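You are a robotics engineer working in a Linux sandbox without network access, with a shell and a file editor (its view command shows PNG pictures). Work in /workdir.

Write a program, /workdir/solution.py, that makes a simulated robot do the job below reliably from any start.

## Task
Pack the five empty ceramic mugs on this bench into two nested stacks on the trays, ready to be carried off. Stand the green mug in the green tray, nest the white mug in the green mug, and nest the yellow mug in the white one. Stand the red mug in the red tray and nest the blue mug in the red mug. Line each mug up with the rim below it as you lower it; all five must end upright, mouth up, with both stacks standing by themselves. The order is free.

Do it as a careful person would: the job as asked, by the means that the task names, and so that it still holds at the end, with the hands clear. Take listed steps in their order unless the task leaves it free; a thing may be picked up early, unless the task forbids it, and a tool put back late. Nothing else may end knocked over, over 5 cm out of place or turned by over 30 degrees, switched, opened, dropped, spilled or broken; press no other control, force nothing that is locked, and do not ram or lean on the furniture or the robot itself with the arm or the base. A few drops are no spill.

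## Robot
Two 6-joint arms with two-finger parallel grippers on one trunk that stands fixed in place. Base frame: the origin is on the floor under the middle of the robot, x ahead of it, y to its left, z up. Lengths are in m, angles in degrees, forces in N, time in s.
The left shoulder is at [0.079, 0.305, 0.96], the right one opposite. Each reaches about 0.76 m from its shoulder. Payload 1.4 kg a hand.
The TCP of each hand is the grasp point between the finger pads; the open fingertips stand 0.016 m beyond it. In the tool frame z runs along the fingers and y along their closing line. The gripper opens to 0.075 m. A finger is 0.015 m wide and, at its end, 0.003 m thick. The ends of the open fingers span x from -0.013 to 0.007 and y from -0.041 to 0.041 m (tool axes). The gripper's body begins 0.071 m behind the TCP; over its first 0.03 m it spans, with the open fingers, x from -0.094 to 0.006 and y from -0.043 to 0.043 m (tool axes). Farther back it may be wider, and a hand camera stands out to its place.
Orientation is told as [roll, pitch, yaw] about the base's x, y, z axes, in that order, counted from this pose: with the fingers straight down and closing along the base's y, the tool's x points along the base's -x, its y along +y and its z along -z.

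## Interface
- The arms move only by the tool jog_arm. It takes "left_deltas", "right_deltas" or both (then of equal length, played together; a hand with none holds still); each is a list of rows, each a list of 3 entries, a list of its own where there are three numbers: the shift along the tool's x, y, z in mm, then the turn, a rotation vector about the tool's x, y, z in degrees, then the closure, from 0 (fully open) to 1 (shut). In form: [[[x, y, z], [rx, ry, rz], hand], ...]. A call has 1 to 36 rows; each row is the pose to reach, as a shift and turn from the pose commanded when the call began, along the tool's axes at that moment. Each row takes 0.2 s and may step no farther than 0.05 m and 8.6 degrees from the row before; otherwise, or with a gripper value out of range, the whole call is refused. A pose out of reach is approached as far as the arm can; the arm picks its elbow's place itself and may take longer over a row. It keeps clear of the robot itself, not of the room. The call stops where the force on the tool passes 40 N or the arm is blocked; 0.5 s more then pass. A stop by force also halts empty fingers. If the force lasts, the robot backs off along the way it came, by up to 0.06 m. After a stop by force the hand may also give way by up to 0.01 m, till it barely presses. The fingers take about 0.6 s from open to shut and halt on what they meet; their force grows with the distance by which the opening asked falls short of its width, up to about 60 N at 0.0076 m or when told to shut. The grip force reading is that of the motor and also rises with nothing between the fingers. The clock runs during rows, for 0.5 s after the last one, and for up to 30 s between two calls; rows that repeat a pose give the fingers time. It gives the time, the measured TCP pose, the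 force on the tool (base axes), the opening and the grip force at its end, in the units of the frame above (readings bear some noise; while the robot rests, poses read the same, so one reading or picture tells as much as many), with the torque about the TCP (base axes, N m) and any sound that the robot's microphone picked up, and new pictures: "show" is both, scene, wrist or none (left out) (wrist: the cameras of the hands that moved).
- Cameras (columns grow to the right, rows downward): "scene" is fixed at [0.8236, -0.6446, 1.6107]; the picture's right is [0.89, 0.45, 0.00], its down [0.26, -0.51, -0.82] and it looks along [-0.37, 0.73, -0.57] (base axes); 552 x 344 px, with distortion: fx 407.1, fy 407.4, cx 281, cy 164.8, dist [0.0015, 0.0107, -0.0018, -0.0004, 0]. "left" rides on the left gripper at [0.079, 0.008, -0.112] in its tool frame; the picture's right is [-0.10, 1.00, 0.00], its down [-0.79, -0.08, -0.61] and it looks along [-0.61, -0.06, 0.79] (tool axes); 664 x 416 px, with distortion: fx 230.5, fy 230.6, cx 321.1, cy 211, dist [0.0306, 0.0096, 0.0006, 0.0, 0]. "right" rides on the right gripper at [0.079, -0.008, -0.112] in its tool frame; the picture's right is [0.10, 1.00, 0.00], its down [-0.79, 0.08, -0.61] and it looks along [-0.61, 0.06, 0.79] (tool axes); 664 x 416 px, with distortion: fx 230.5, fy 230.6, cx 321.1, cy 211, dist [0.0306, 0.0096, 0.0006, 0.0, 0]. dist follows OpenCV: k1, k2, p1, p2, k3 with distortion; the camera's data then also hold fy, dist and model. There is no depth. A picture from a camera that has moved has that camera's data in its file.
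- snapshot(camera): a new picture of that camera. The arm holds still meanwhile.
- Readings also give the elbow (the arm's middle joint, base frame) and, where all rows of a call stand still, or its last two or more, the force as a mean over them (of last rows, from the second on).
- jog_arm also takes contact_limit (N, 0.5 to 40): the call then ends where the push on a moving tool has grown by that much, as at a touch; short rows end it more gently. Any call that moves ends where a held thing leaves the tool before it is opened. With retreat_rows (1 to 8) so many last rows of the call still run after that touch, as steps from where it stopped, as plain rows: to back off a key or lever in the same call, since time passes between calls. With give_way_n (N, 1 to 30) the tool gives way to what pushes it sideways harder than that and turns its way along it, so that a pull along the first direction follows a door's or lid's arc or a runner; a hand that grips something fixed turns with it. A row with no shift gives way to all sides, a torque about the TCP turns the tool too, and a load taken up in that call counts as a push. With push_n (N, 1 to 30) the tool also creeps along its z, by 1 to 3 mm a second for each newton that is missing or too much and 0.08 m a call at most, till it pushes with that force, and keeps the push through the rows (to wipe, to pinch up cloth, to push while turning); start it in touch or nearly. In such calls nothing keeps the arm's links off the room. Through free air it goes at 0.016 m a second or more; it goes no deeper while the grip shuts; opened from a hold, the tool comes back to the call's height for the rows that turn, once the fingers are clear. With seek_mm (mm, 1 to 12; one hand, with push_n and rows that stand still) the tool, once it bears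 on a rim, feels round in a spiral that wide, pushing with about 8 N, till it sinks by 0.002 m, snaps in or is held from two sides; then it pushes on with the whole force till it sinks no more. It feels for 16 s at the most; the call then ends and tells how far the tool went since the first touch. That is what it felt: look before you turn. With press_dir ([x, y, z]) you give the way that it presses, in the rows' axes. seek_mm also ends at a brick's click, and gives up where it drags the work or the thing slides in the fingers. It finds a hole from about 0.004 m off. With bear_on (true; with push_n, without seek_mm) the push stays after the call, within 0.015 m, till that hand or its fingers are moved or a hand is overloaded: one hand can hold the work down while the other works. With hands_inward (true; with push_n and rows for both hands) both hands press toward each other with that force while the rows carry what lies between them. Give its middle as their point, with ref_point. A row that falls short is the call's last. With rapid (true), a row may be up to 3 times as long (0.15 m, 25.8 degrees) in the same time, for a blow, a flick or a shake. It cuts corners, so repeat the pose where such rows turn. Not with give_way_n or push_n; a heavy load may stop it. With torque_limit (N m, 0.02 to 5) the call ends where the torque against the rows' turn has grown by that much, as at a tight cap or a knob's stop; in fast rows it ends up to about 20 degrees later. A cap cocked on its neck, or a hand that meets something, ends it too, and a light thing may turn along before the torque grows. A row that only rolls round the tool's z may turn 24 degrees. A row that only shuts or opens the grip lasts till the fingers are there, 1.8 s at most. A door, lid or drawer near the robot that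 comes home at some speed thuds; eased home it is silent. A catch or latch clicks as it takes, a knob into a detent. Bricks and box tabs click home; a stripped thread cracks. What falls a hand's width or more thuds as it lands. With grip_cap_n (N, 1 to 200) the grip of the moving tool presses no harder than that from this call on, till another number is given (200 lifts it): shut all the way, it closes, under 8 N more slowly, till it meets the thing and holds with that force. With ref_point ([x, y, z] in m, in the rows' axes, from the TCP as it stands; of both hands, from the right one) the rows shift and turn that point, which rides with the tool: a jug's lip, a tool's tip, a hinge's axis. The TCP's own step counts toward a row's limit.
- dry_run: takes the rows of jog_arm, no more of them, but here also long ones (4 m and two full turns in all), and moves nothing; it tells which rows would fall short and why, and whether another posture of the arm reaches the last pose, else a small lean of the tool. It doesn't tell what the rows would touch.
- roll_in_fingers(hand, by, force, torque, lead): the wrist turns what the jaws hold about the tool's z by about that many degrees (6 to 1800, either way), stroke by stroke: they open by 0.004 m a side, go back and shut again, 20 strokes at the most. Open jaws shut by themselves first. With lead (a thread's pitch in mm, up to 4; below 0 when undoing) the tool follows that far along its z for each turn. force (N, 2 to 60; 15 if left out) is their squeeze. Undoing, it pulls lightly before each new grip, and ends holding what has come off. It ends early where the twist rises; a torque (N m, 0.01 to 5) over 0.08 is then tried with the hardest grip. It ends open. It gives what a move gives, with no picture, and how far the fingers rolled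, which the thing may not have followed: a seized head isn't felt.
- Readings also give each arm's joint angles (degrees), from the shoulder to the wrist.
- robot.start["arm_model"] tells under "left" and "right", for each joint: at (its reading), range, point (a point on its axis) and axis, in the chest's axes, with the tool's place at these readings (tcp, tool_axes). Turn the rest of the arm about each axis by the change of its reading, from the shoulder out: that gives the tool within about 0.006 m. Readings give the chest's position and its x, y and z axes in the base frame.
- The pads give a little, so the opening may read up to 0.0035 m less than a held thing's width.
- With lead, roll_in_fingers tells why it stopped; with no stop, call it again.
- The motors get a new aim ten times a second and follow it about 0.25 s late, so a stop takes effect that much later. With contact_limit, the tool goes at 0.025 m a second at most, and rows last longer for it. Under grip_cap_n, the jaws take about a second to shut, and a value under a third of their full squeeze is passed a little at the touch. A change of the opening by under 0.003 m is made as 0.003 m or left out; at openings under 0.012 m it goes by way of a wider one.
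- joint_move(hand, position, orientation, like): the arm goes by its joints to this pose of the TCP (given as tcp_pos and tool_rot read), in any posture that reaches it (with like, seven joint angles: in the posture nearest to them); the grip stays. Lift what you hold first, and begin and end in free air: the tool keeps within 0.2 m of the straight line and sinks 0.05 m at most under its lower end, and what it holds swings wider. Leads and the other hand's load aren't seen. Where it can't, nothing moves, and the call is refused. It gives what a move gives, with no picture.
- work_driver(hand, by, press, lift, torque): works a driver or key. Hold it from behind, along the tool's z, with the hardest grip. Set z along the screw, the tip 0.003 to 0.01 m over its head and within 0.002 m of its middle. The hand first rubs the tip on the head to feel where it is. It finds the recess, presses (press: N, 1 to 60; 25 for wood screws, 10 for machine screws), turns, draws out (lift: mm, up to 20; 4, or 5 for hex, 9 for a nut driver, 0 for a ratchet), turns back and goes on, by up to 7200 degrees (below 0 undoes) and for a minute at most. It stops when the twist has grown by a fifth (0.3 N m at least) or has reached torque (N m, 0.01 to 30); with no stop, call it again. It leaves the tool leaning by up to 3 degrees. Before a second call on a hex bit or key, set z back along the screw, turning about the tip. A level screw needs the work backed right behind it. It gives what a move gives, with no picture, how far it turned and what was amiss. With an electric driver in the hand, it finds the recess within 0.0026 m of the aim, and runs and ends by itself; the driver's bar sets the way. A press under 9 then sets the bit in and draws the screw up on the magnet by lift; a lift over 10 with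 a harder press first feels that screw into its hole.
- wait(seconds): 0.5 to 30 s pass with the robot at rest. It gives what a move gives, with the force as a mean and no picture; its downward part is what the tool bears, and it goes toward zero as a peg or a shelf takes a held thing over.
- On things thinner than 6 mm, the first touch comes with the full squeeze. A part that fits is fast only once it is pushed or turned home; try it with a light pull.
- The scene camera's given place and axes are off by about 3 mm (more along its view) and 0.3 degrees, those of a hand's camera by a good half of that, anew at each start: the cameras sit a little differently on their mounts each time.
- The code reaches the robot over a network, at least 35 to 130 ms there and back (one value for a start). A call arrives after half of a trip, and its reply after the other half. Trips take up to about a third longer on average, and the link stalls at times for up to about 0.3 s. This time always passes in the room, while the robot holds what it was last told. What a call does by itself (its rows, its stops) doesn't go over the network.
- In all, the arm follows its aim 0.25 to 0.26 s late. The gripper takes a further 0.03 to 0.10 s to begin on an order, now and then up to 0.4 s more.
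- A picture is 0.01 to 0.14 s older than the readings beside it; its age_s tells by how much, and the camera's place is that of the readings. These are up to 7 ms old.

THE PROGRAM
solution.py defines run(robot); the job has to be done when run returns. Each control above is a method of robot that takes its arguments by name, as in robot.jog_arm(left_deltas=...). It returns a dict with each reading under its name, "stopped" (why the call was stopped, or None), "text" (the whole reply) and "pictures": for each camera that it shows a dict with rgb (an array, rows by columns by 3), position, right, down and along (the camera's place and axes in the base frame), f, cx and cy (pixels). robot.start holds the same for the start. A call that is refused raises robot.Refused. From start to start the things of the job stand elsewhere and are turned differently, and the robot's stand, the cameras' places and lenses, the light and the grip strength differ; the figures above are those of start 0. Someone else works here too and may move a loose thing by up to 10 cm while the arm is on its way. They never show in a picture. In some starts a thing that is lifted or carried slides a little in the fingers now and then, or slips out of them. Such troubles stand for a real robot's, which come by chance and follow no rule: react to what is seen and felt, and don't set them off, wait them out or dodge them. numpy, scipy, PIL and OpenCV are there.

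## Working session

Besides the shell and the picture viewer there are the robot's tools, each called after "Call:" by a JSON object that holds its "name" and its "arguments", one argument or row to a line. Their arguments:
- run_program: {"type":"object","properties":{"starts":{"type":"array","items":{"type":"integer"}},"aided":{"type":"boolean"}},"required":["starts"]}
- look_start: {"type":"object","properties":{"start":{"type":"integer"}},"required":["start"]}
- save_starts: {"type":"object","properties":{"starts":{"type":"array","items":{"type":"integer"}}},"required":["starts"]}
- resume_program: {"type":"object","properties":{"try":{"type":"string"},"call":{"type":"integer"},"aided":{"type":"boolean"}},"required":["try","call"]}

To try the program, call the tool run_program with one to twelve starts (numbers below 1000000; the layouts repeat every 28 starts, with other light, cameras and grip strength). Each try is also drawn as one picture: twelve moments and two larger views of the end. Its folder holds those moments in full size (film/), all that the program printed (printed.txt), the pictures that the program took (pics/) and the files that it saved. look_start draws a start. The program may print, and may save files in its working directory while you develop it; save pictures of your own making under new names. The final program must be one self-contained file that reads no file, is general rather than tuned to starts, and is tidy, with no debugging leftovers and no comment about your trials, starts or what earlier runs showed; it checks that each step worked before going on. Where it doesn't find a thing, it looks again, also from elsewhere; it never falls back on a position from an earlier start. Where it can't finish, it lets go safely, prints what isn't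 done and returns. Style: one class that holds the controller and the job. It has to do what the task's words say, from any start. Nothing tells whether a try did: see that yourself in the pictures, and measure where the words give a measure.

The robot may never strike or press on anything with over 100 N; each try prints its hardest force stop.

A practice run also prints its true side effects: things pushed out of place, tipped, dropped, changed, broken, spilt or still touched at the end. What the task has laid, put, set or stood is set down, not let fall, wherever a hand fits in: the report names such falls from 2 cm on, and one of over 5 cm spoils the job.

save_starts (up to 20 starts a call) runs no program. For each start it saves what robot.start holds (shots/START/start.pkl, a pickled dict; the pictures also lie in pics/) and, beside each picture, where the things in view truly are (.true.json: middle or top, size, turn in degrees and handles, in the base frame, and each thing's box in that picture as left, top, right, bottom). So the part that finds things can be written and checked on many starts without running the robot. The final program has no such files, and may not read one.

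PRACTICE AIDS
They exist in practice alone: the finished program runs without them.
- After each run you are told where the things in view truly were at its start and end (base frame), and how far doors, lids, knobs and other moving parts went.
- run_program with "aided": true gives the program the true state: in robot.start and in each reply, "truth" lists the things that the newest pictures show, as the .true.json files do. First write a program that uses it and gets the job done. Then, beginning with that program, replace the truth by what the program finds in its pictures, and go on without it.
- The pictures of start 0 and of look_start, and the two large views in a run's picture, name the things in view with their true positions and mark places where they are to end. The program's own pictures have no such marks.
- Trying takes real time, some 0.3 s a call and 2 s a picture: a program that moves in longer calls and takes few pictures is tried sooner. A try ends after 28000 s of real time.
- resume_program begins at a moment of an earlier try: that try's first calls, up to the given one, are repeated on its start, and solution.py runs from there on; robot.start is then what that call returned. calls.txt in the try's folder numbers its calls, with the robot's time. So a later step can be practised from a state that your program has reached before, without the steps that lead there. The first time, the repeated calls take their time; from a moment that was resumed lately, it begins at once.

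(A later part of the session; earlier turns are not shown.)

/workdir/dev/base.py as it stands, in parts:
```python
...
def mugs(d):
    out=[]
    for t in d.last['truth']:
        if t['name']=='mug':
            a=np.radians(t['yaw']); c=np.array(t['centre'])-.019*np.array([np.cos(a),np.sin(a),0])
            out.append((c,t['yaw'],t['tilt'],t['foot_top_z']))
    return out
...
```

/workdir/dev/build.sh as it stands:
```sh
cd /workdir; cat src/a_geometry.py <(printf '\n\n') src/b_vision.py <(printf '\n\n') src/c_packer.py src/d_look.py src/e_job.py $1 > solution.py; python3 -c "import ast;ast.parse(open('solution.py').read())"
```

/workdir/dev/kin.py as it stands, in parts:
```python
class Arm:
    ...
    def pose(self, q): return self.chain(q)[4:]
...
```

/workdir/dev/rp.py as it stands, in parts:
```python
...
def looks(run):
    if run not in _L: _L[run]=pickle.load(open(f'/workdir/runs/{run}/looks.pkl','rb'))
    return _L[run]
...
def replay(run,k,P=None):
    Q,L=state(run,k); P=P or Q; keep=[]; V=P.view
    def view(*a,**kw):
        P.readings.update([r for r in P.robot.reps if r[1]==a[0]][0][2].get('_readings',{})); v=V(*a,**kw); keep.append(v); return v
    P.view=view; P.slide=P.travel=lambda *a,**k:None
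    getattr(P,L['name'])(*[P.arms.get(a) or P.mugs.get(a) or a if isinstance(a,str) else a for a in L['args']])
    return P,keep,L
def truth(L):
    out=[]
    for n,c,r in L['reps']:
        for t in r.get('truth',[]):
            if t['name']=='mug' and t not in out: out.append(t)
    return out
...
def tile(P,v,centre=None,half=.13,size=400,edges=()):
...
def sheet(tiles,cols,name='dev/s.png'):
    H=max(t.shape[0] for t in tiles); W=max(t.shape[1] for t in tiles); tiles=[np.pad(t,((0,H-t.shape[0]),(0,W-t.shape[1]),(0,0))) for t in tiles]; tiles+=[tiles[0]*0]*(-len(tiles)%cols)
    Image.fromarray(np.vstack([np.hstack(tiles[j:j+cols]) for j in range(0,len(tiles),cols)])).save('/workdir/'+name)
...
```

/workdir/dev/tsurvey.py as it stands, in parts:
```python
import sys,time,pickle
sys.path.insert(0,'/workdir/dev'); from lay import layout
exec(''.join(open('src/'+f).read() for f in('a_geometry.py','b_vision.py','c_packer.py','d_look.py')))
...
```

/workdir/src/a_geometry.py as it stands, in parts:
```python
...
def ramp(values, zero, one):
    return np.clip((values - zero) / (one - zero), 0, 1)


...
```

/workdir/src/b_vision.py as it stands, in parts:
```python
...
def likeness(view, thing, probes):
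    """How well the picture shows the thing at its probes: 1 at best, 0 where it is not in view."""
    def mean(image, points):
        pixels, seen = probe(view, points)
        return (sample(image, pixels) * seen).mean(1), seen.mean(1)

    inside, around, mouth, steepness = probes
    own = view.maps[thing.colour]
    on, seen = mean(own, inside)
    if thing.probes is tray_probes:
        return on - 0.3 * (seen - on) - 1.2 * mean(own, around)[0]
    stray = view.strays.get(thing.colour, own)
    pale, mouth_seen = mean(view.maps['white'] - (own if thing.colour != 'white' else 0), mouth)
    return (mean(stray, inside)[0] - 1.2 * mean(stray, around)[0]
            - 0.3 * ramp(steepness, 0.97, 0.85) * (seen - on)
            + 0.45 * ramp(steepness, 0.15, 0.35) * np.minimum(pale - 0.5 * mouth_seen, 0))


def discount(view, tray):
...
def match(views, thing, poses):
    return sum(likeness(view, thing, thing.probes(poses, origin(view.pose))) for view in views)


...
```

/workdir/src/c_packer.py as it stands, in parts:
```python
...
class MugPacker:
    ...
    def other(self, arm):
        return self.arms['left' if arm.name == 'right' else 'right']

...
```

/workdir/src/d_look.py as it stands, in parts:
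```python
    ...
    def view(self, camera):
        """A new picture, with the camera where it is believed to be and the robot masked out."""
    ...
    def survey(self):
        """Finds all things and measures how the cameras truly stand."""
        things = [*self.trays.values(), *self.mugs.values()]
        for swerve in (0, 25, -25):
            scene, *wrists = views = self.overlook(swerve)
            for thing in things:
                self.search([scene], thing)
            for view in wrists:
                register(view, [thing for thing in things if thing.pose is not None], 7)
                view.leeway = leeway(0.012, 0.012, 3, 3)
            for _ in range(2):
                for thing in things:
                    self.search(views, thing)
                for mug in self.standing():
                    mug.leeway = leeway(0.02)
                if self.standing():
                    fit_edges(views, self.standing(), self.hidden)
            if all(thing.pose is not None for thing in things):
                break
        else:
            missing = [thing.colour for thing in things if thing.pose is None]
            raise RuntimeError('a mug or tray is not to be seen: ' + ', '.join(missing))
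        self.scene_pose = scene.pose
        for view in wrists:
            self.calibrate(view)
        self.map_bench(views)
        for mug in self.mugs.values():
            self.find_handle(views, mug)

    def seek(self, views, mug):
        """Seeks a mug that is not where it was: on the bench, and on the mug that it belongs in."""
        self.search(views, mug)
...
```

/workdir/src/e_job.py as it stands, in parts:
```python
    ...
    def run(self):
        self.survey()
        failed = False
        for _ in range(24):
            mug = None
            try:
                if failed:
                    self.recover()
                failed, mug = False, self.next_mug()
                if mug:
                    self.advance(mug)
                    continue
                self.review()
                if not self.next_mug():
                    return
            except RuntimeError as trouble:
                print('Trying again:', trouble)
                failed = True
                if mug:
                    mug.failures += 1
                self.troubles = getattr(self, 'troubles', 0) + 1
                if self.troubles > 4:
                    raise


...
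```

```bash
cd /workdir && python3 - <<'E'
import re
p='src/b_vision.py'; s=open(p).read()
s=s.replace("""    stray = view.strays.get(thing.colour, own)
    pale, mouth_seen = mean(view.maps['white'] - (own if thing.colour != 'white' else 0), mouth)
    return (mean(stray, inside)[0] - 1.2 * mean(stray, around)[0]
            - 0.3 * ramp(steepness, 0.97, 0.85) * (seen - on)
            + 0.45 * ramp(steepness, 0.15, 0.35) * np.minimum(pale - 0.5 * mouth_seen, 0))
""","""    stray = view.strays.get(thing.colour, own)
    apart = mean(stray, inside)[0]
    pale, mouth_seen = mean(view.maps['white'] - (own if thing.colour != 'white' else 0), mouth)
    # Against a tray of its own colour, a mug shows mainly by its white inside.
    return (apart - 1.2 * mean(stray, around)[0] - 0.3 * ramp(steepness, 0.97, 0.85) * (seen - on)
            + 0.45 * ramp(steepness, 0.15, 0.35) * np.minimum(pale - 0.5 * mouth_seen, on - apart))
""")
open(p,'w').write(s)
p='src/d_look.py'; s=open(p).read()
s=s.replace("""            for mug in self.mugs.values():
                if mug.pose is None or match(views, mug, mug.pose[None])[0] < 0.1:
                    mug.placed = False
                    self.seek(views, mug)
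""","""            for mug in reversed(self.mugs.values()):
                bears = any(other.below is mug and other.placed for other in self.mugs.values())
                if not bears and (mug.pose is None or match(views, mug, mug.pose[None])[0] < 0.1):
                    mug.placed = False
                    self.seek(views, mug)
""")
open(p,'w').write(s)
E
cat > dev/trev2.py <<'E'
import sys; sys.path.insert(0,'dev')
from rp import *
for run in sys.argv[1:]:
    k=[k for k,L in enumerate(looks(run)) if L['name']=='review'][0]
    P,V,L=replay(run,k)
    print(run,len(V),[(c,m.placed,round(match(V[-3:],m,m.pose[None])[0],2)) for c,m in P.mugs.items()])
E
python3 dev/trev2.py 018_start0 018_start2 018_start4 018_start6; python3 - <<'E'
import sys; sys.path.insert(0,'/workdir/dev')
from rp import *
P,V,L=replay('018_start6',33)
print(len(V),[t for t in truth(L) if t['centre'][1]>.3][:1], P.machine,P.front)
sheet([tile(P,v,np.array([.52,.33,.92]),.13) for v in V[:3]],3)
E
```

```text
018_start0 3 [('green', np.True_, np.float64(0.47)), ('white', np.True_, np.float64(1.26)), ('yellow', np.True_, np.float64(1.0)), ('red', np.True_, np.float64(-0.41)), ('blue', np.True_, np.float64(2.68))]
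018_start2 3 [('green', np.True_, np.float64(0.68)), ('white', np.True_, np.float64(1.0)), ('yellow', np.True_, np.float64(1.77)), ('red', np.True_, np.float64(-0.37)), ('blue', np.True_, np.float64(2.83))]
018_start4 3 [('green', np.True_, np.float64(0.85)), ('white', np.True_, np.float64(1.34)), ('yellow', np.True_, np.float64(1.97)), ('red', np.True_, np.float64(-0.32)), ('blue', np.True_, np.float64(2.79))]
018_start6 3 [('green', np.True_, np.float64(0.83)), ('white', False, np.float64(1.29)), ('yellow', False, np.float64(2.62)), ('red', np.True_, np.float64(-0.26)), ('blue', np.True_, np.float64(2.27))]
3 [{'name': 'mug', 'centre': [0.521, 0.342, 0.911], 'size': [0.116, 0.078, 0.095], 'yaw': 95.0, 'tilt': 89, 'foot_top_z': [0.849, 0.972], 'handles': [[0.525, 0.39, 0.887]]}] [0.6 0.4] 0.33000000000000007
```

View /workdir/dev/s.png

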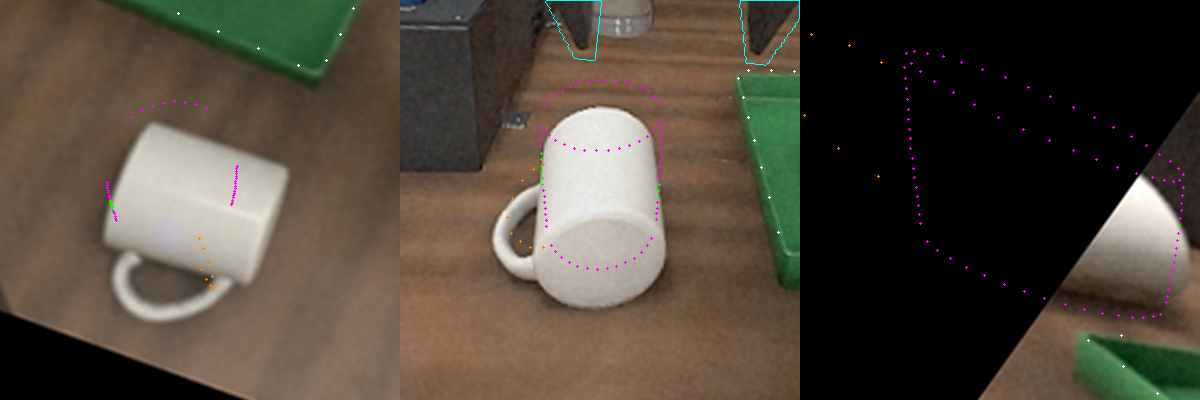

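```bash
cd /workdir && sed -i 's/if self.troubles > 4:/if self.troubles > 2:/' src/e_job.py && bash dev/build.sh dev/hook_log.py
```

```text
(no output)
```

Call:
{"name": "run_program", "arguments": {
  "starts": [3,7,8,9,10,11,12,13,14,15],
  "aided": true
}}

```text
start 3: the program ran to its end; ended at 521 s after 323 calls; force stops 0; side effects: none; picture: runs/019_start3/film.png
truly, at the start (base frame, m): mug middle [0.399, 0.224, 0.927], turned 23.0 degrees; passed tray top [0.699, 0.223, 0.883], turned -96.0 degrees; mug middle [0.507, 0.368, 0.927], turned -53.0 degrees; mug middle [0.437, 0.099, 0.927], turned 18.0 degrees; mug middle [0.474, -0.046, 0.927], turned -73.0 degrees; repair tray top [0.701, -0.036, 0.883], turned 20.0 degrees; mug middle [0.508, -0.218, 0.927], turned 93.0 degrees; record bench beige drawer middle [0.505, 0.655, 0.757], slid to 0.0 (shut 0.0, open 0.34); record bench black drawer middle [0.505, 0.075, 0.757], slid to 0.0 (shut 0.0, open 0.34); record cleaner pump button middle [0.632, 0.575, 1.014], slid to -0.0 (shut 0.0, open 0.003); passed tray middle [0.699, 0.223, 0.895], turned -96.0 degrees
truly, at the end (base frame, m): mug middle [0.696, 0.224, 0.931], turned 173.0 degrees; passed tray top [0.699, 0.223, 0.883], turned -97.0 degrees; mug middle [0.695, 0.224, 1.022], turned 174.0 degrees; mug middle [0.692, 0.223, 1.114], turned 172.0 degrees; mug middle [0.687, -0.037, 0.931], turned -163.0 degrees; repair tray top [0.701, -0.036, 0.883], turned 20.0 degrees; mug middle [0.688, -0.038, 1.023], turned -160.0 degrees; record cleaner pump button middle [0.632, 0.575, 1.014], slid to -0.0 (shut 0.0, open 0.003); passed tray middle [0.699, 0.223, 0.895], turned -97.0 degrees; record cleaner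 vacuum switch middle [0.622, 0.635, 1.022], turned to -0.0 degrees (shut 0.0, open 50.0)
truly, parts that move: record bench beige drawer slides from 0 (shut) to 340 (open) mm: 0 at the start, 0 to 0 on the way, 0 at the end; record bench black drawer slides from 0 (shut) to 340 (open) mm: 0 at the start, 0 to 0 on the way, 0 at the end; record cleaner pump button slides from 0 (shut) to 3 (open) mm: -0 at the start, -0 to -0 on the way, -0 at the end; record cleaner vacuum switch turns from 0 (shut) to 50 (open) degrees: -0 at the start, -0 to -0 on the way, -0 at the end; velvet lips slides from 0 (shut) to 5 (open) mm: -0 at the start, -0 to -0 on the way, -0 at the end; suction wand turns from 0 (shut) to 85 (open) degrees: 0 at the start, 0 to 0 on the way, 0 at the end; record cleaner platter turns from 0 (shut) to 360 (open) degrees: 0 at the start, 0 to 0 on the way, 0 at the end

start 7: the program ran to its end; ended at 418 s after 265 calls; force stops 0; side effects: none; picture: runs/019_start7/film.png
truly, at the start (base frame, m): mug middle [0.46, 0.165, 0.927], turned 79.0 degrees; passed tray top [0.666, 0.128, 0.883], turned 179.0 degrees; mug middle [0.587, 0.313, 0.927], turned -78.0 degrees; mug middle [0.452, 0.009, 0.927], turned -65.0 degrees; mug middle [0.453, -0.135, 0.927], turned 167.0 degrees; repair tray top [0.681, -0.061, 0.883], turned -176.0 degrees; mug middle [0.649, -0.422, 0.927], turned 16.0 degrees; record bench beige drawer middle [0.555, 0.455, 0.757], slid to 0.0 (shut 0.0, open 0.34); record bench black drawer middle [0.555, -0.125, 0.757], slid to 0.0 (shut 0.0, open 0.34); passed tray middle [0.666, 0.128, 0.895], turned 179.0 degrees; record cleaner pump button middle [0.682, 0.375, 1.014], slid to -0.0 (shut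 0.0, open 0.003); repair tray middle [0.681, -0.061, 0.895], turned -176.0 degrees
truly, at the end (base frame, m): mug middle [0.646, 0.132, 0.931], turned 165.0 degrees; passed tray top [0.666, 0.128, 0.883], turned 179.0 degrees; mug middle [0.645, 0.132, 1.022], turned 165.0 degrees; mug middle [0.642, 0.129, 1.115], turned 166.0 degrees; mug middle [0.671, -0.068, 0.931], turned -159.0 degrees; repair tray top [0.681, -0.061, 0.883], turned -176.0 degrees; mug middle [0.67, -0.067, 1.023], turned -160.0 degrees; record cleaner pump button middle [0.682, 0.375, 1.014], slid to -0.0 (shut 0.0, open 0.003); record cleaner vacuum switch middle [0.672, 0.435, 1.022], turned to -0.0 degrees (shut 0.0, open 50.0); velvet lips middle [0.761, 0.375, 1.034], slid to -0.0 (shut 0.0, open 0.005); passed tray middle [0.666, 0.128, 0.895], turned 179.0 degrees
truly, parts that move: record bench beige drawer slides from 0 (shut) to 340 (open) mm: 0 at the start, 0 to 0 on the way, 0 at the end; record bench black drawer slides from 0 (shut) to 340 (open) mm: 0 at the start, 0 to 0 on the way, 0 at the end; record cleaner pump button slides from 0 (shut) to 3 (open) mm: -0 at the start, -0 to -0 on the way, -0 at the end; record cleaner vacuum switch turns from 0 (shut) to 50 (open) degrees: -0 at the start, -0 to -0 on the way, -0 at the end; velvet lips slides from 0 (shut) to 5 (open) mm: -0 at the start, -0 to -0 on the way, -0 at the end; suction wand turns from 0 (shut) to 85 (open) degrees: 0 at the start, 0 to 0 on the way, 0 at the end; record cleaner platter turns from 0 (shut) to 360 (open) degrees: 0 at the start, 0 to 0 on the way, 0 at the end; record cleaner motor switch turns from 0 (shut) to 50 (open) degrees: -0 at the start, -0 to -0 on the way, -0 at the end

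start 8: the program ran to its end; ended at 448 s after 278 calls; force stops 0; side effects: none; picture: runs/019_start8/film.png
truly, at the start (base frame, m): mug middle [0.429, 0.263, 0.927], turned 92.0 degrees; passed tray top [0.65, 0.192, 0.884], turned 0.0 degrees; mug middle [0.579, 0.454, 0.927], turned 22.0 degrees; mug middle [0.463, 0.05, 0.927], turned 102.0 degrees; mug middle [0.496, -0.141, 0.927], turned 50.0 degrees; repair tray top [0.693, -0.056, 0.883], turned -96.0 degrees; mug middle [0.565, -0.382, 0.927], turned 99.0 degrees; record bench beige drawer middle [0.555, 0.405, 0.757], slid to 0.0 (shut 0.0, open 0.34); record bench black drawer middle [0.555, -0.175, 0.757], slid to 0.0 (shut 0.0, open 0.34); velvet brush middle [0.507, 0.705, 0.896], turned -90.0 degrees; passed tray middle [0.65, 0.192, 0.896], turned 0.0 degrees; record cleaner pump button middle [0.682, 0.325, 1.014], slid to -0.0 (shut 0.0, open 0.003)
truly, at the end (base frame, m): mug middle [0.634, 0.192, 0.933], turned 170.0 degrees; passed tray top [0.65, 0.192, 0.884], turned 0.0 degrees; mug middle [0.633, 0.19, 1.024], turned 171.0 degrees; mug middle [0.632, 0.189, 1.115], turned 171.0 degrees; mug middle [0.684, -0.067, 0.931], turned -139.0 degrees; repair tray top [0.693, -0.056, 0.883], turned -95.0 degrees; mug middle [0.681, -0.062, 1.023], turned -160.0 degrees; record cleaner vacuum switch middle [0.672, 0.385, 1.022], turned to -0.0 degrees (shut 0.0, open 50.0); record cleaner pump button middle [0.682, 0.325, 1.014], slid to -0.0 (shut 0.0, open 0.003); passed tray middle [0.65, 0.192, 0.896], turned 0.0 degrees; record bench beige drawer middle [0.555, 0.405, 0.757], slid to 0.0 (shut 0.0, open 0.34)
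truly, parts that move: record bench beige drawer slides from 0 (shut) to 340 (open) mm: 0 at the start, 0 to 0 on the way, 0 at the end; record bench black drawer slides from 0 (shut) to 340 (open) mm: 0 at the start, 0 to 0 on the way, 0 at the end; record cleaner pump button slides from 0 (shut) to 3 (open) mm: -0 at the start, -0 to -0 on the way, -0 at the end; record cleaner vacuum switch turns from 0 (shut) to 50 (open) degrees: -0 at the start, -0 to -0 on the way, -0 at the end; velvet lips slides from 0 (shut) to 5 (open) mm: -0 at the start, -0 to -0 on the way, -0 at the end; suction wand turns from 0 (shut) to 85 (open) degrees: 0 at the start, 0 to 0 on the way, 0 at the end; record cleaner motor switch turns from 0 (shut) to 50 (open) degrees: -0 at the start, -0 to -0 on the way, -0 at the end; record cleaner platter turns from 0 (shut) to 360 (open) degrees: 0 at the start, 0 to 0 on the way, 0 at the end

start 9: the program ran to its end; ended at 382 s after 227 calls; force stops 0; side effects: none; picture: runs/019_start9/film.png
truly, at the start (base frame, m): mug middle [0.432, 0.247, 0.927], turned 160.0 degrees; passed tray top [0.703, 0.272, 0.883], turned 75.0 degrees; mug middle [0.507, 0.524, 0.927], turned -162.0 degrees; mug middle [0.406, 0.076, 0.927], turned -95.0 degrees; mug middle [0.399, -0.131, 0.927], turned -100.0 degrees; repair tray top [0.732, -0.094, 0.883], turned -174.0 degrees; mug middle [0.484, -0.314, 0.927], turned -143.0 degrees; record bench beige drawer middle [0.505, 0.555, 0.757], slid to 0.0 (shut 0.0, open 0.34); record bench black drawer middle [0.505, -0.025, 0.757], slid to 0.0 (shut 0.0, open 0.34); record cleaner pump button middle [0.632, 0.475, 1.014], slid to -0.0 (shut 0.0, open 0.003); passed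 tray middle [0.703, 0.272, 0.895], turned 75.0 degrees
truly, at the end (base frame, m): mug middle [0.685, 0.26, 0.931], turned -151.0 degrees; passed tray top [0.703, 0.272, 0.883], turned 75.0 degrees; mug middle [0.683, 0.27, 1.023], turned 178.0 degrees; mug middle [0.682, 0.269, 1.114], turned -180.0 degrees; mug middle [0.715, -0.107, 0.931], turned -163.0 degrees; repair tray top [0.732, -0.094, 0.883], turned -174.0 degrees; mug middle [0.715, -0.108, 1.023], turned -161.0 degrees; record cleaner pump button middle [0.632, 0.475, 1.014], slid to -0.0 (shut 0.0, open 0.003); record cleaner vacuum switch middle [0.622, 0.535, 1.022], turned to -0.0 degrees (shut 0.0, open 50.0); velvet lips middle [0.711, 0.475, 1.034], slid to -0.0 (shut 0.0, open 0.005); passed tray middle [0.703, 0.272, 0.895], turned 75.0 degrees; suction wand middle [0.75, 0.476, 1.043], turned to 0.0 degrees (shut 0.0, open 85.0)
truly, parts that move: record bench beige drawer slides from 0 (shut) to 340 (open) mm: 0 at the start, 0 to 0 on the way, 0 at the end; record bench black drawer slides from 0 (shut) to 340 (open) mm: 0 at the start, 0 to 0 on the way, 0 at the end; record cleaner pump button slides from 0 (shut) to 3 (open) mm: -0 at the start, -0 to -0 on the way, -0 at the end; suction wand turns from 0 (shut) to 85 (open) degrees: 0 at the start, 0 to 0 on the way, 0 at the end; record cleaner vacuum switch turns from 0 (shut) to 50 (open) degrees: -0 at the start, -0 to -0 on the way, -0 at the end; velvet lips slides from 0 (shut) to 5 (open) mm: -0 at the start, -0 to -0 on the way, -0 at the end; record cleaner motor switch turns from 0 (shut) to 50 (open) degrees: -0 at the start, -0 to -0 on the way, -0 at the end; record cleaner platter turns from 0 (shut) to 360 (open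) degrees: 0 at the start, 0 to 0 on the way, 0 at the end

start 10: the program ran to its end; ended at 1012 s after 640 calls; force stops 0; side effects: none; picture: runs/019_start10/film.png
truly, at the start (base frame, m): mug middle [0.471, 0.133, 0.927], turned -78.0 degrees; passed tray top [0.65, 0.099, 0.883], turned 0.0 degrees; mug middle [0.525, 0.393, 0.927], turned -148.0 degrees; mug middle [0.431, -0.051, 0.927], turned 110.0 degrees; mug middle [0.441, -0.236, 0.927], turned -45.0 degrees; repair tray top [0.65, -0.181, 0.883], turned 0.0 degrees; mug middle [0.637, -0.356, 0.927], turned 133.0 degrees; record bench beige drawer middle [0.555, 0.405, 0.757], slid to 0.0 (shut 0.0, open 0.34); record bench black drawer middle [0.555, -0.175, 0.757], slid to 0.0 (shut 0.0, open 0.34); record cleaner pump button middle [0.682, 0.325, 1.014], slid to -0.0 (shut 0.0, open 0.003); passed tray middle [0.65, 0.099, 0.895], turned 0.0 degrees; repair tray middle [0.65, -0.181, 0.895], turned 0.0 degrees
truly, at the end (base frame, m): mug middle [0.646, 0.096, 0.931], turned 158.0 degrees; passed tray top [0.652, 0.097, 0.883], turned 0.0 degrees; mug middle [0.644, 0.097, 1.02], turned 159.0 degrees; mug middle [0.636, 0.112, 1.112], turned 153.0 degrees; mug middle [0.636, -0.185, 0.931], turned -169.0 degrees; repair tray top [0.65, -0.181, 0.883], turned 0.0 degrees; mug middle [0.636, -0.185, 1.023], turned -168.0 degrees; record cleaner vacuum switch middle [0.672, 0.385, 1.022], turned to -0.0 degrees (shut 0.0, open 50.0); record cleaner pump button middle [0.682, 0.325, 1.014], slid to -0.0 (shut 0.0, open 0.003); repair tray middle [0.65, -0.181, 0.895], turned 0.0 degrees; velvet lips middle [0.761, 0.325, 1.034], slid to -0.0 (shut 0.0,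 open 0.005); passed tray middle [0.652, 0.097, 0.895], turned 0.0 degrees; record bench black drawer middle [0.555, -0.175, 0.757], slid to 0.0 (shut 0.0, open 0.34); record bench beige drawer middle [0.555, 0.405, 0.757], slid to 0.0 (shut 0.0, open 0.34)
truly, parts that move: record bench beige drawer slides from 0 (shut) to 340 (open) mm: 0 at the start, 0 to 0 on the way, 0 at the end; record bench black drawer slides from 0 (shut) to 340 (open) mm: 0 at the start, 0 to 0 on the way, 0 at the end; record cleaner pump button slides from 0 (shut) to 3 (open) mm: -0 at the start, -0 to -0 on the way, -0 at the end; velvet lips slides from 0 (shut) to 5 (open) mm: -0 at the start, -0 to -0 on the way, -0 at the end; record cleaner vacuum switch turns from 0 (shut) to 50 (open) degrees: -0 at the start, -0 to -0 on the way, -0 at the end; suction wand turns from 0 (shut) to 85 (open) degrees: 0 at the start, 0 to 0 on the way, 0 at the end; record cleaner platter turns from 0 (shut) to 360 (open) degrees: 0 at the start, 0 to 0 on the way, 0 at the end; record cleaner motor switch turns from 0 (shut) to 50 (open) degrees: -0 at the start, -0 to -0 on the way, -0 at the end

start 11: the program ran to its end; ended at 430 s after 270 calls; force stops 0; side effects: none; picture: runs/019_start11/film.png
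truly, at the start (base frame, m): mug middle [0.435, 0.028, 0.927], turned 90.0 degrees; passed tray top [0.595, 0.03, 0.883], turned 0.0 degrees; mug middle [0.482, 0.29, 0.927], turned 57.0 degrees; mug middle [0.499, -0.11, 0.927], turned 3.0 degrees; mug middle [0.435, -0.268, 0.927], turned -90.0 degrees; repair tray top [0.67, -0.271, 0.883], turned -5.0 degrees; mug middle [0.604, -0.434, 0.927], turned 26.0 degrees; record bench beige drawer middle [0.555, 0.305, 0.757], slid to 0.0 (shut 0.0, open 0.34); record bench black drawer middle [0.555, -0.275, 0.757], slid to 0.0 (shut 0.0, open 0.34); velvet brush middle [0.507, 0.605, 0.896], turned -90.0 degrees; repair tray middle [0.67, -0.271, 0.895], turned -5.0 degrees; passed tray middle [0.595, 0.03, 0.895], turned 0.0 degrees; record cleaner pump button middle [0.682, 0.225, 1.014], slid to -0.0 (shut 0.0, open 0.003)
truly, at the end (base frame, m): mug middle [0.578, 0.032, 0.931], turned 152.0 degrees; passed tray top [0.595, 0.03, 0.883], turned 0.0 degrees; mug middle [0.578, 0.033, 1.023], turned 150.0 degrees; mug middle [0.576, 0.031, 1.114], turned 153.0 degrees; mug middle [0.654, -0.281, 0.931], turned -171.0 degrees; repair tray top [0.67, -0.271, 0.883], turned -5.0 degrees; mug middle [0.654, -0.279, 1.023], turned -178.0 degrees; record cleaner vacuum switch middle [0.672, 0.285, 1.022], turned to -0.0 degrees (shut 0.0, open 50.0); record cleaner pump button middle [0.682, 0.225, 1.014], slid to -0.0 (shut 0.0, open 0.003); repair tray middle [0.67, -0.271, 0.895], turned -5.0 degrees; velvet brush middle [0.507, 0.605, 0.896], turned -90.0 degrees; record bench beige drawer middle [0.555, 0.305, 0.757], slid to 0.0 (shut 0.0, open 0.34); record bench black drawer middle [0.555, -0.275, 0.757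], slid to 0.0 (shut 0.0, open 0.34); record cleaner motor switch middle [0.672, 0.555, 1.022], turned to -0.0 degrees (shut 0.0, open 50.0); passed tray middle [0.595, 0.03, 0.895], turned 0.0 degrees
truly, parts that move: record bench beige drawer slides from 0 (shut) to 340 (open) mm: 0 at the start, 0 to 0 on the way, 0 at the end; record bench black drawer slides from 0 (shut) to 340 (open) mm: 0 at the start, 0 to 0 on the way, 0 at the end; record cleaner pump button slides from 0 (shut) to 3 (open) mm: -0 at the start, -0 to -0 on the way, -0 at the end; record cleaner vacuum switch turns from 0 (shut) to 50 (open) degrees: -0 at the start, -0 to -0 on the way, -0 at the end; record cleaner motor switch turns from 0 (shut) to 50 (open) degrees: -0 at the start, -0 to -0 on the way, -0 at the end; velvet lips slides from 0 (shut) to 5 (open) mm: -0 at the start, -0 to -0 on the way, -0 at the end; suction wand turns from 0 (shut) to 85 (open) degrees: 0 at the start, 0 to 0 on the way, 0 at the end; record cleaner platter turns from 0 (shut) to 360 (open) degrees: 0 at the start, 0 to 0 on the way, 0 at the end

start 12: the program ran to its end; ended at 393 s after 246 calls; force stops 0; side effects: none; picture: runs/019_start12/film.png
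truly, at the start (base frame, m): mug middle [0.535, 0.228, 0.927], turned 90.0 degrees; passed tray top [0.695, 0.23, 0.883], turned 0.0 degrees; mug middle [0.621, 0.516, 0.927], turned -96.0 degrees; mug middle [0.57, 0.076, 0.927], turned 175.0 degrees; mug middle [0.603, -0.101, 0.927], turned 64.0 degrees; repair tray top [0.777, 0.004, 0.883], turned 82.0 degrees; mug middle [0.534, -0.34, 0.927], turned -80.0 degrees; passed tray middle [0.695, 0.23, 0.895], turned 0.0 degrees; record bench beige drawer middle [0.655, 0.505, 0.757], slid to 0.0 (shut 0.0, open 0.34); record cleaner pump button middle [0.782, 0.425, 1.014], slid to -0.0 (shut 0.0, open 0.003); record bench black drawer middle [0.655, -0.075, 0.757], slid to 0.0 (shut 0.0, open 0.34); record cleaner vacuum switch middle [0.772, 0.485, 1.022], turned to -0.0 degrees (shut 0.0, open 50.0)
truly, at the end (base frame, m): mug middle [0.678, 0.231, 0.931], turned 174.0 degrees; mug middle [0.628, 0.521, 0.927], turned -96.0 degrees; mug middle [0.57, 0.076, 0.927], turned 175.0 degrees; mug middle [0.75, -0.045, 0.931], turned -149.0 degrees; repair tray top [0.777, 0.004, 0.883], turned 82.0 degrees; mug middle [0.75, -0.044, 1.023], turned -154.0 degrees; record cleaner vacuum switch middle [0.772, 0.485, 1.022], turned to -0.0 degrees (shut 0.0, open 50.0); record cleaner pump button middle [0.782, 0.425, 1.014], slid to -0.0 (shut 0.0, open 0.003); velvet lips middle [0.861, 0.425, 1.034], slid to -0.0 (shut 0.0, open 0.005); record bench beige drawer middle [0.655, 0.505, 0.757], slid to 0.0 (shut 0.0, open 0.34); record cleaner motor switch middle [0.772, 0.755, 1.022], turned to -0.0 degrees (shut 0.0, open 50.0); suction wand middle [0.9, 0.426, 1.043], turned to 0.0 degrees (shut 0.0, open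 85.0); passed tray middle [0.695, 0.23, 0.895], turned 0.0 degrees; velvet brush middle [0.607, 0.805, 0.896], turned -90.0 degrees; dusty record middle [0.942, 0.625, 1.027], turned 0.0 degrees; record cleaner platter middle [0.942, 0.625, 1.019], turned to 0.0 degrees (shut 0.0, open 360.0)
truly, parts that move: record bench beige drawer slides from 0 (shut) to 340 (open) mm: 0 at the start, 0 to 0 on the way, 0 at the end; record cleaner pump button slides from 0 (shut) to 3 (open) mm: -0 at the start, -0 to -0 on the way, -0 at the end; record bench black drawer slides from 0 (shut) to 340 (open) mm: 0 at the start, 0 to 0 on the way, 0 at the end; record cleaner vacuum switch turns from 0 (shut) to 50 (open) degrees: -0 at the start, -0 to -0 on the way, -0 at the end; velvet lips slides from 0 (shut) to 5 (open) mm: -0 at the start, -0 to -0 on the way, -0 at the end; suction wand turns from 0 (shut) to 85 (open) degrees: 0 at the start, 0 to 0 on the way, 0 at the end; record cleaner platter turns from 0 (shut) to 360 (open) degrees: 0 at the start, 0 to 0 on the way, 0 at the end; record cleaner motor switch turns from 0 (shut) to 50 (open) degrees: -0 at the start, -0 to -0 on the way, -0 at the end
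Trying again: stopped in row 6 (right hand): the held thing left the tool; the commanded pose is now the measured one
Trying again: something holds the hand back
Trying again: the fingers did not close on it
^^^^
  File "solution.py", line 1227, in pick
    raise RuntimeError('the fingers did not close on it')
RuntimeError: the fingers did not close on it

start 13: the program ran to its end; ended at 851 s after 538 calls; force stops 0; side effects: none; picture: runs/019_start13/film.png
truly, at the start (base frame, m): mug middle [0.385, 0.299, 0.927], turned 76.0 degrees; passed tray top [0.672, 0.092, 0.883], turned -172.0 degrees; mug middle [0.581, 0.369, 0.927], turned 151.0 degrees; mug middle [0.47, 0.05, 0.927], turned 3.0 degrees; mug middle [0.382, -0.21, 0.927], turned -77.0 degrees; repair tray top [0.6, -0.108, 0.883], turned 0.0 degrees; mug middle [0.681, -0.29, 0.927], turned 45.0 degrees; record cleaner pump button middle [0.632, 0.475, 1.014], slid to -0.0 (shut 0.0, open 0.003); record bench beige drawer middle [0.505, 0.555, 0.757], slid to 0.0 (shut 0.0, open 0.34); repair tray middle [0.6, -0.108, 0.895], turned 0.0 degrees; record bench black drawer middle [0.505, -0.025, 0.757], slid to 0.0 (shut 0.0, open 0.34)
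truly, at the end (base frame, m): mug middle [0.64, 0.119, 0.931], turned 157.0 degrees; passed tray top [0.672, 0.092, 0.883], turned -172.0 degrees; mug middle [0.638, 0.118, 1.021], turned 160.0 degrees; mug middle [0.632, 0.116, 1.114], turned 163.0 degrees; mug middle [0.589, -0.118, 0.931], turned -156.0 degrees; repair tray top [0.6, -0.108, 0.883], turned 0.0 degrees; mug middle [0.588, -0.116, 1.023], turned -161.0 degrees; record cleaner pump button middle [0.632, 0.475, 1.014], slid to -0.0 (shut 0.0, open 0.003); record cleaner vacuum switch middle [0.622, 0.535, 1.022], turned to -0.0 degrees (shut 0.0, open 50.0); repair tray middle [0.6, -0.108, 0.895], turned 0.0 degrees; velvet lips middle [0.711, 0.475, 1.034], slid to -0.0 (shut 0.0, open 0.005); suction wand middle [0.75, 0.476, 1.043], turned to 0.0 degrees (shut 0.0, open 85.0); passed tray middle [0.672, 0.092, 0.895], turned -172.0 degrees
truly, parts that move: record cleaner pump button slides from 0 (shut) to 3 (open) mm: -0 at the start, -0 to -0 on the way, -0 at the end; record bench beige drawer slides from 0 (shut) to 340 (open) mm: 0 at the start, 0 to 0 on the way, 0 at the end; record bench black drawer slides from 0 (shut) to 340 (open) mm: 0 at the start, 0 to 0 on the way, 0 at the end; suction wand turns from 0 (shut) to 85 (open) degrees: 0 at the start, 0 to 0 on the way, 0 at the end; record cleaner vacuum switch turns from 0 (shut) to 50 (open) degrees: -0 at the start, -0 to -0 on the way, -0 at the end; velvet lips slides from 0 (shut) to 5 (open) mm: -0 at the start, -0 to -0 on the way, -0 at the end; record cleaner platter turns from 0 (shut) to 360 (open) degrees: 0 at the start, 0 to 0 on the way, 0 at the end
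Trying again: it does not sink into the mug below
Trying again: it does not sink into the mug below

start 14: the program ran to its end; ended at 616 s after 385 calls; force stops 0; side effects: mug5 tipped; picture: runs/019_start14/film.png
truly, at the start (base frame, m): mug middle [0.434, 0.108, 0.927], turned 118.0 degrees; passed tray top [0.715, 0.044, 0.883], turned 19.0 degrees; mug middle [0.553, 0.367, 0.927], turned -173.0 degrees; mug middle [0.499, -0.083, 0.927], turned -18.0 degrees; mug middle [0.444, -0.251, 0.927], turned -100.0 degrees; repair tray top [0.714, -0.227, 0.883], turned -5.0 degrees; mug middle [0.528, -0.406, 0.927], turned -75.0 degrees; record bench beige drawer middle [0.555, 0.305, 0.757], slid to 0.0 (shut 0.0, open 0.34); record bench black drawer middle [0.555, -0.275, 0.757], slid to 0.0 (shut 0.0, open 0.34); velvet brush middle [0.507, 0.605, 0.896], turned -90.0 degrees; record cleaner pump button middle [0.682, 0.225, 1.014], slid to -0.0 (shut 0.0, open 0.003); repair tray middle [0.714, -0.227, 0.895], turned -5.0 degrees
truly, at the end (base frame, m): mug middle [0.683, 0.047, 0.931], turned 167.0 degrees; passed tray top [0.715, 0.044, 0.883], turned 19.0 degrees; mug middle [0.683, 0.05, 1.022], turned 156.0 degrees; mug middle [0.675, 0.028, 1.098], turned 171.0 degrees; mug middle [0.701, -0.234, 0.931], turned -169.0 degrees; repair tray top [0.714, -0.227, 0.883], turned -5.0 degrees; mug middle [0.701, -0.234, 1.023], turned -169.0 degrees; record cleaner pump button middle [0.682, 0.225, 1.014], slid to -0.0 (shut 0.0, open 0.003); velvet lips middle [0.761, 0.225, 1.034], slid to -0.0 (shut 0.0, open 0.005); record cleaner vacuum switch middle [0.672, 0.285, 1.022], turned to -0.0 degrees (shut 0.0,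 open 50.0); passed tray middle [0.715, 0.044, 0.895], turned 19.0 degrees; suction wand middle [0.8, 0.226, 1.043], turned to 0.0 degrees (shut 0.0, open 85.0); distilled water beaker middle [0.907, -0.028, 0.945], turned 0.0 degrees; repair tray middle [0.714, -0.227, 0.895], turned -5.0 degrees; record bench black drawer middle [0.555, -0.275, 0.757], slid to 0.0 (shut 0.0, open 0.34)
truly, parts that move: record bench beige drawer slides from 0 (shut) to 340 (open) mm: 0 at the start, 0 to 0 on the way, 0 at the end; record bench black drawer slides from 0 (shut) to 340 (open) mm: 0 at the start, 0 to 0 on the way, 0 at the end; record cleaner pump button slides from 0 (shut) to 3 (open) mm: -0 at the start, -0 to -0 on the way, -0 at the end; record cleaner vacuum switch turns from 0 (shut) to 50 (open) degrees: -0 at the start, -0 to -0 on the way, -0 at the end; record cleaner motor switch turns from 0 (shut) to 50 (open) degrees: -0 at the start, -0 to -0 on the way, -0 at the end; velvet lips slides from 0 (shut) to 5 (open) mm: -0 at the start, -0 to -0 on the way, -0 at the end; suction wand turns from 0 (shut) to 85 (open) degrees: 0 at the start, 0 to 0 on the way, 0 at the end; record cleaner platter turns from 0 (shut) to 360 (open) degrees: 0 at the start, 0 to 0 on the way, 0 at the end
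Trying again: the fingers did not close on it
Trying again: the fingers did not close on it
Trying again: the fingers did not close on it
^^^^
  File "solution.py", line 1227, in pick
    raise RuntimeError('the fingers did not close on it')
RuntimeError: the fingers did not close on it

start 15: the program ran to its end; ended at 644 s after 412 calls; force stops 0; side effects: none; picture: runs/019_start15/film.png
truly, at the start (base frame, m): mug middle [0.471, 0.306, 0.927], turned 98.0 degrees; passed tray top [0.702, 0.288, 0.883], turned -93.0 degrees; mug middle [0.517, 0.527, 0.927], turned 47.0 degrees; mug middle [0.423, 0.169, 0.927], turned 12.0 degrees; mug middle [0.44, -0.049, 0.927], turned -49.0 degrees; repair tray top [0.627, -0.026, 0.883], turned -92.0 degrees; mug middle [0.458, -0.219, 0.927], turned 1.0 degrees; record bench black drawer middle [0.505, 0.075, 0.757], slid to 0.0 (shut 0.0, open 0.34); passed tray middle [0.702, 0.288, 0.895], turned -93.0 degrees; repair tray middle [0.627, -0.026, 0.895], turned -92.0 degrees; record bench beige drawer middle [0.505, 0.655, 0.757], slid to 0.0 (shut 0.0, open 0.34); record cleaner pump button middle [0.632, 0.575, 1.014], slid to -0.0 (shut 0.0, open 0.003)
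truly, at the end (base frame, m): mug middle [0.69, 0.314, 0.931], turned 141.0 degrees; passed tray top [0.702, 0.288, 0.883], turned -93.0 degrees; mug middle [0.686, 0.303, 1.022], turned 178.0 degrees; mug middle [0.682, 0.295, 1.113], turned -176.0 degrees; mug middle [0.627, -0.032, 0.931], turned -156.0 degrees; repair tray top [0.627, -0.026, 0.883], turned -92.0 degrees; mug middle [0.628, -0.032, 1.023], turned -154.0 degrees; record cleaner pump button middle [0.632, 0.575, 1.014], slid to -0.0 (shut 0.0, open 0.003); passed tray middle [0.702, 0.288, 0.895], turned -93.0 degrees; record cleaner vacuum switch middle [0.622, 0.635, 1.022], turned to -0.0 degrees (shut 0.0, open 50.0)
truly, parts that move: record bench black drawer slides from 0 (shut) to 340 (open) mm: 0 at the start, 0 to 0 on the way, 0 at the end; record bench beige drawer slides from 0 (shut) to 340 (open) mm: 0 at the start, 0 to 0 on the way, 0 at the end; record cleaner pump button slides from 0 (shut) to 3 (open) mm: -0 at the start, -0 to -0 on the way, -0 at the end; record cleaner vacuum switch turns from 0 (shut) to 50 (open) degrees: -0 at the start, -0 to -0 on the way, -0 at the end; velvet lips slides from 0 (shut) to 5 (open) mm: -0 at the start, -0 to -0 on the way, -0 at the end; suction wand turns from 0 (shut) to 85 (open) degrees: 0 at the start, 0 to 0 on the way, 0 at the end; record cleaner platter turns from 0 (shut) to 360 (open) degrees: 0 at the start, 0 to 0 on the way, 0 at the end
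Trying again: stopped in row 6 (right hand): the held thing left the tool; the commanded pose is now the measured one
```

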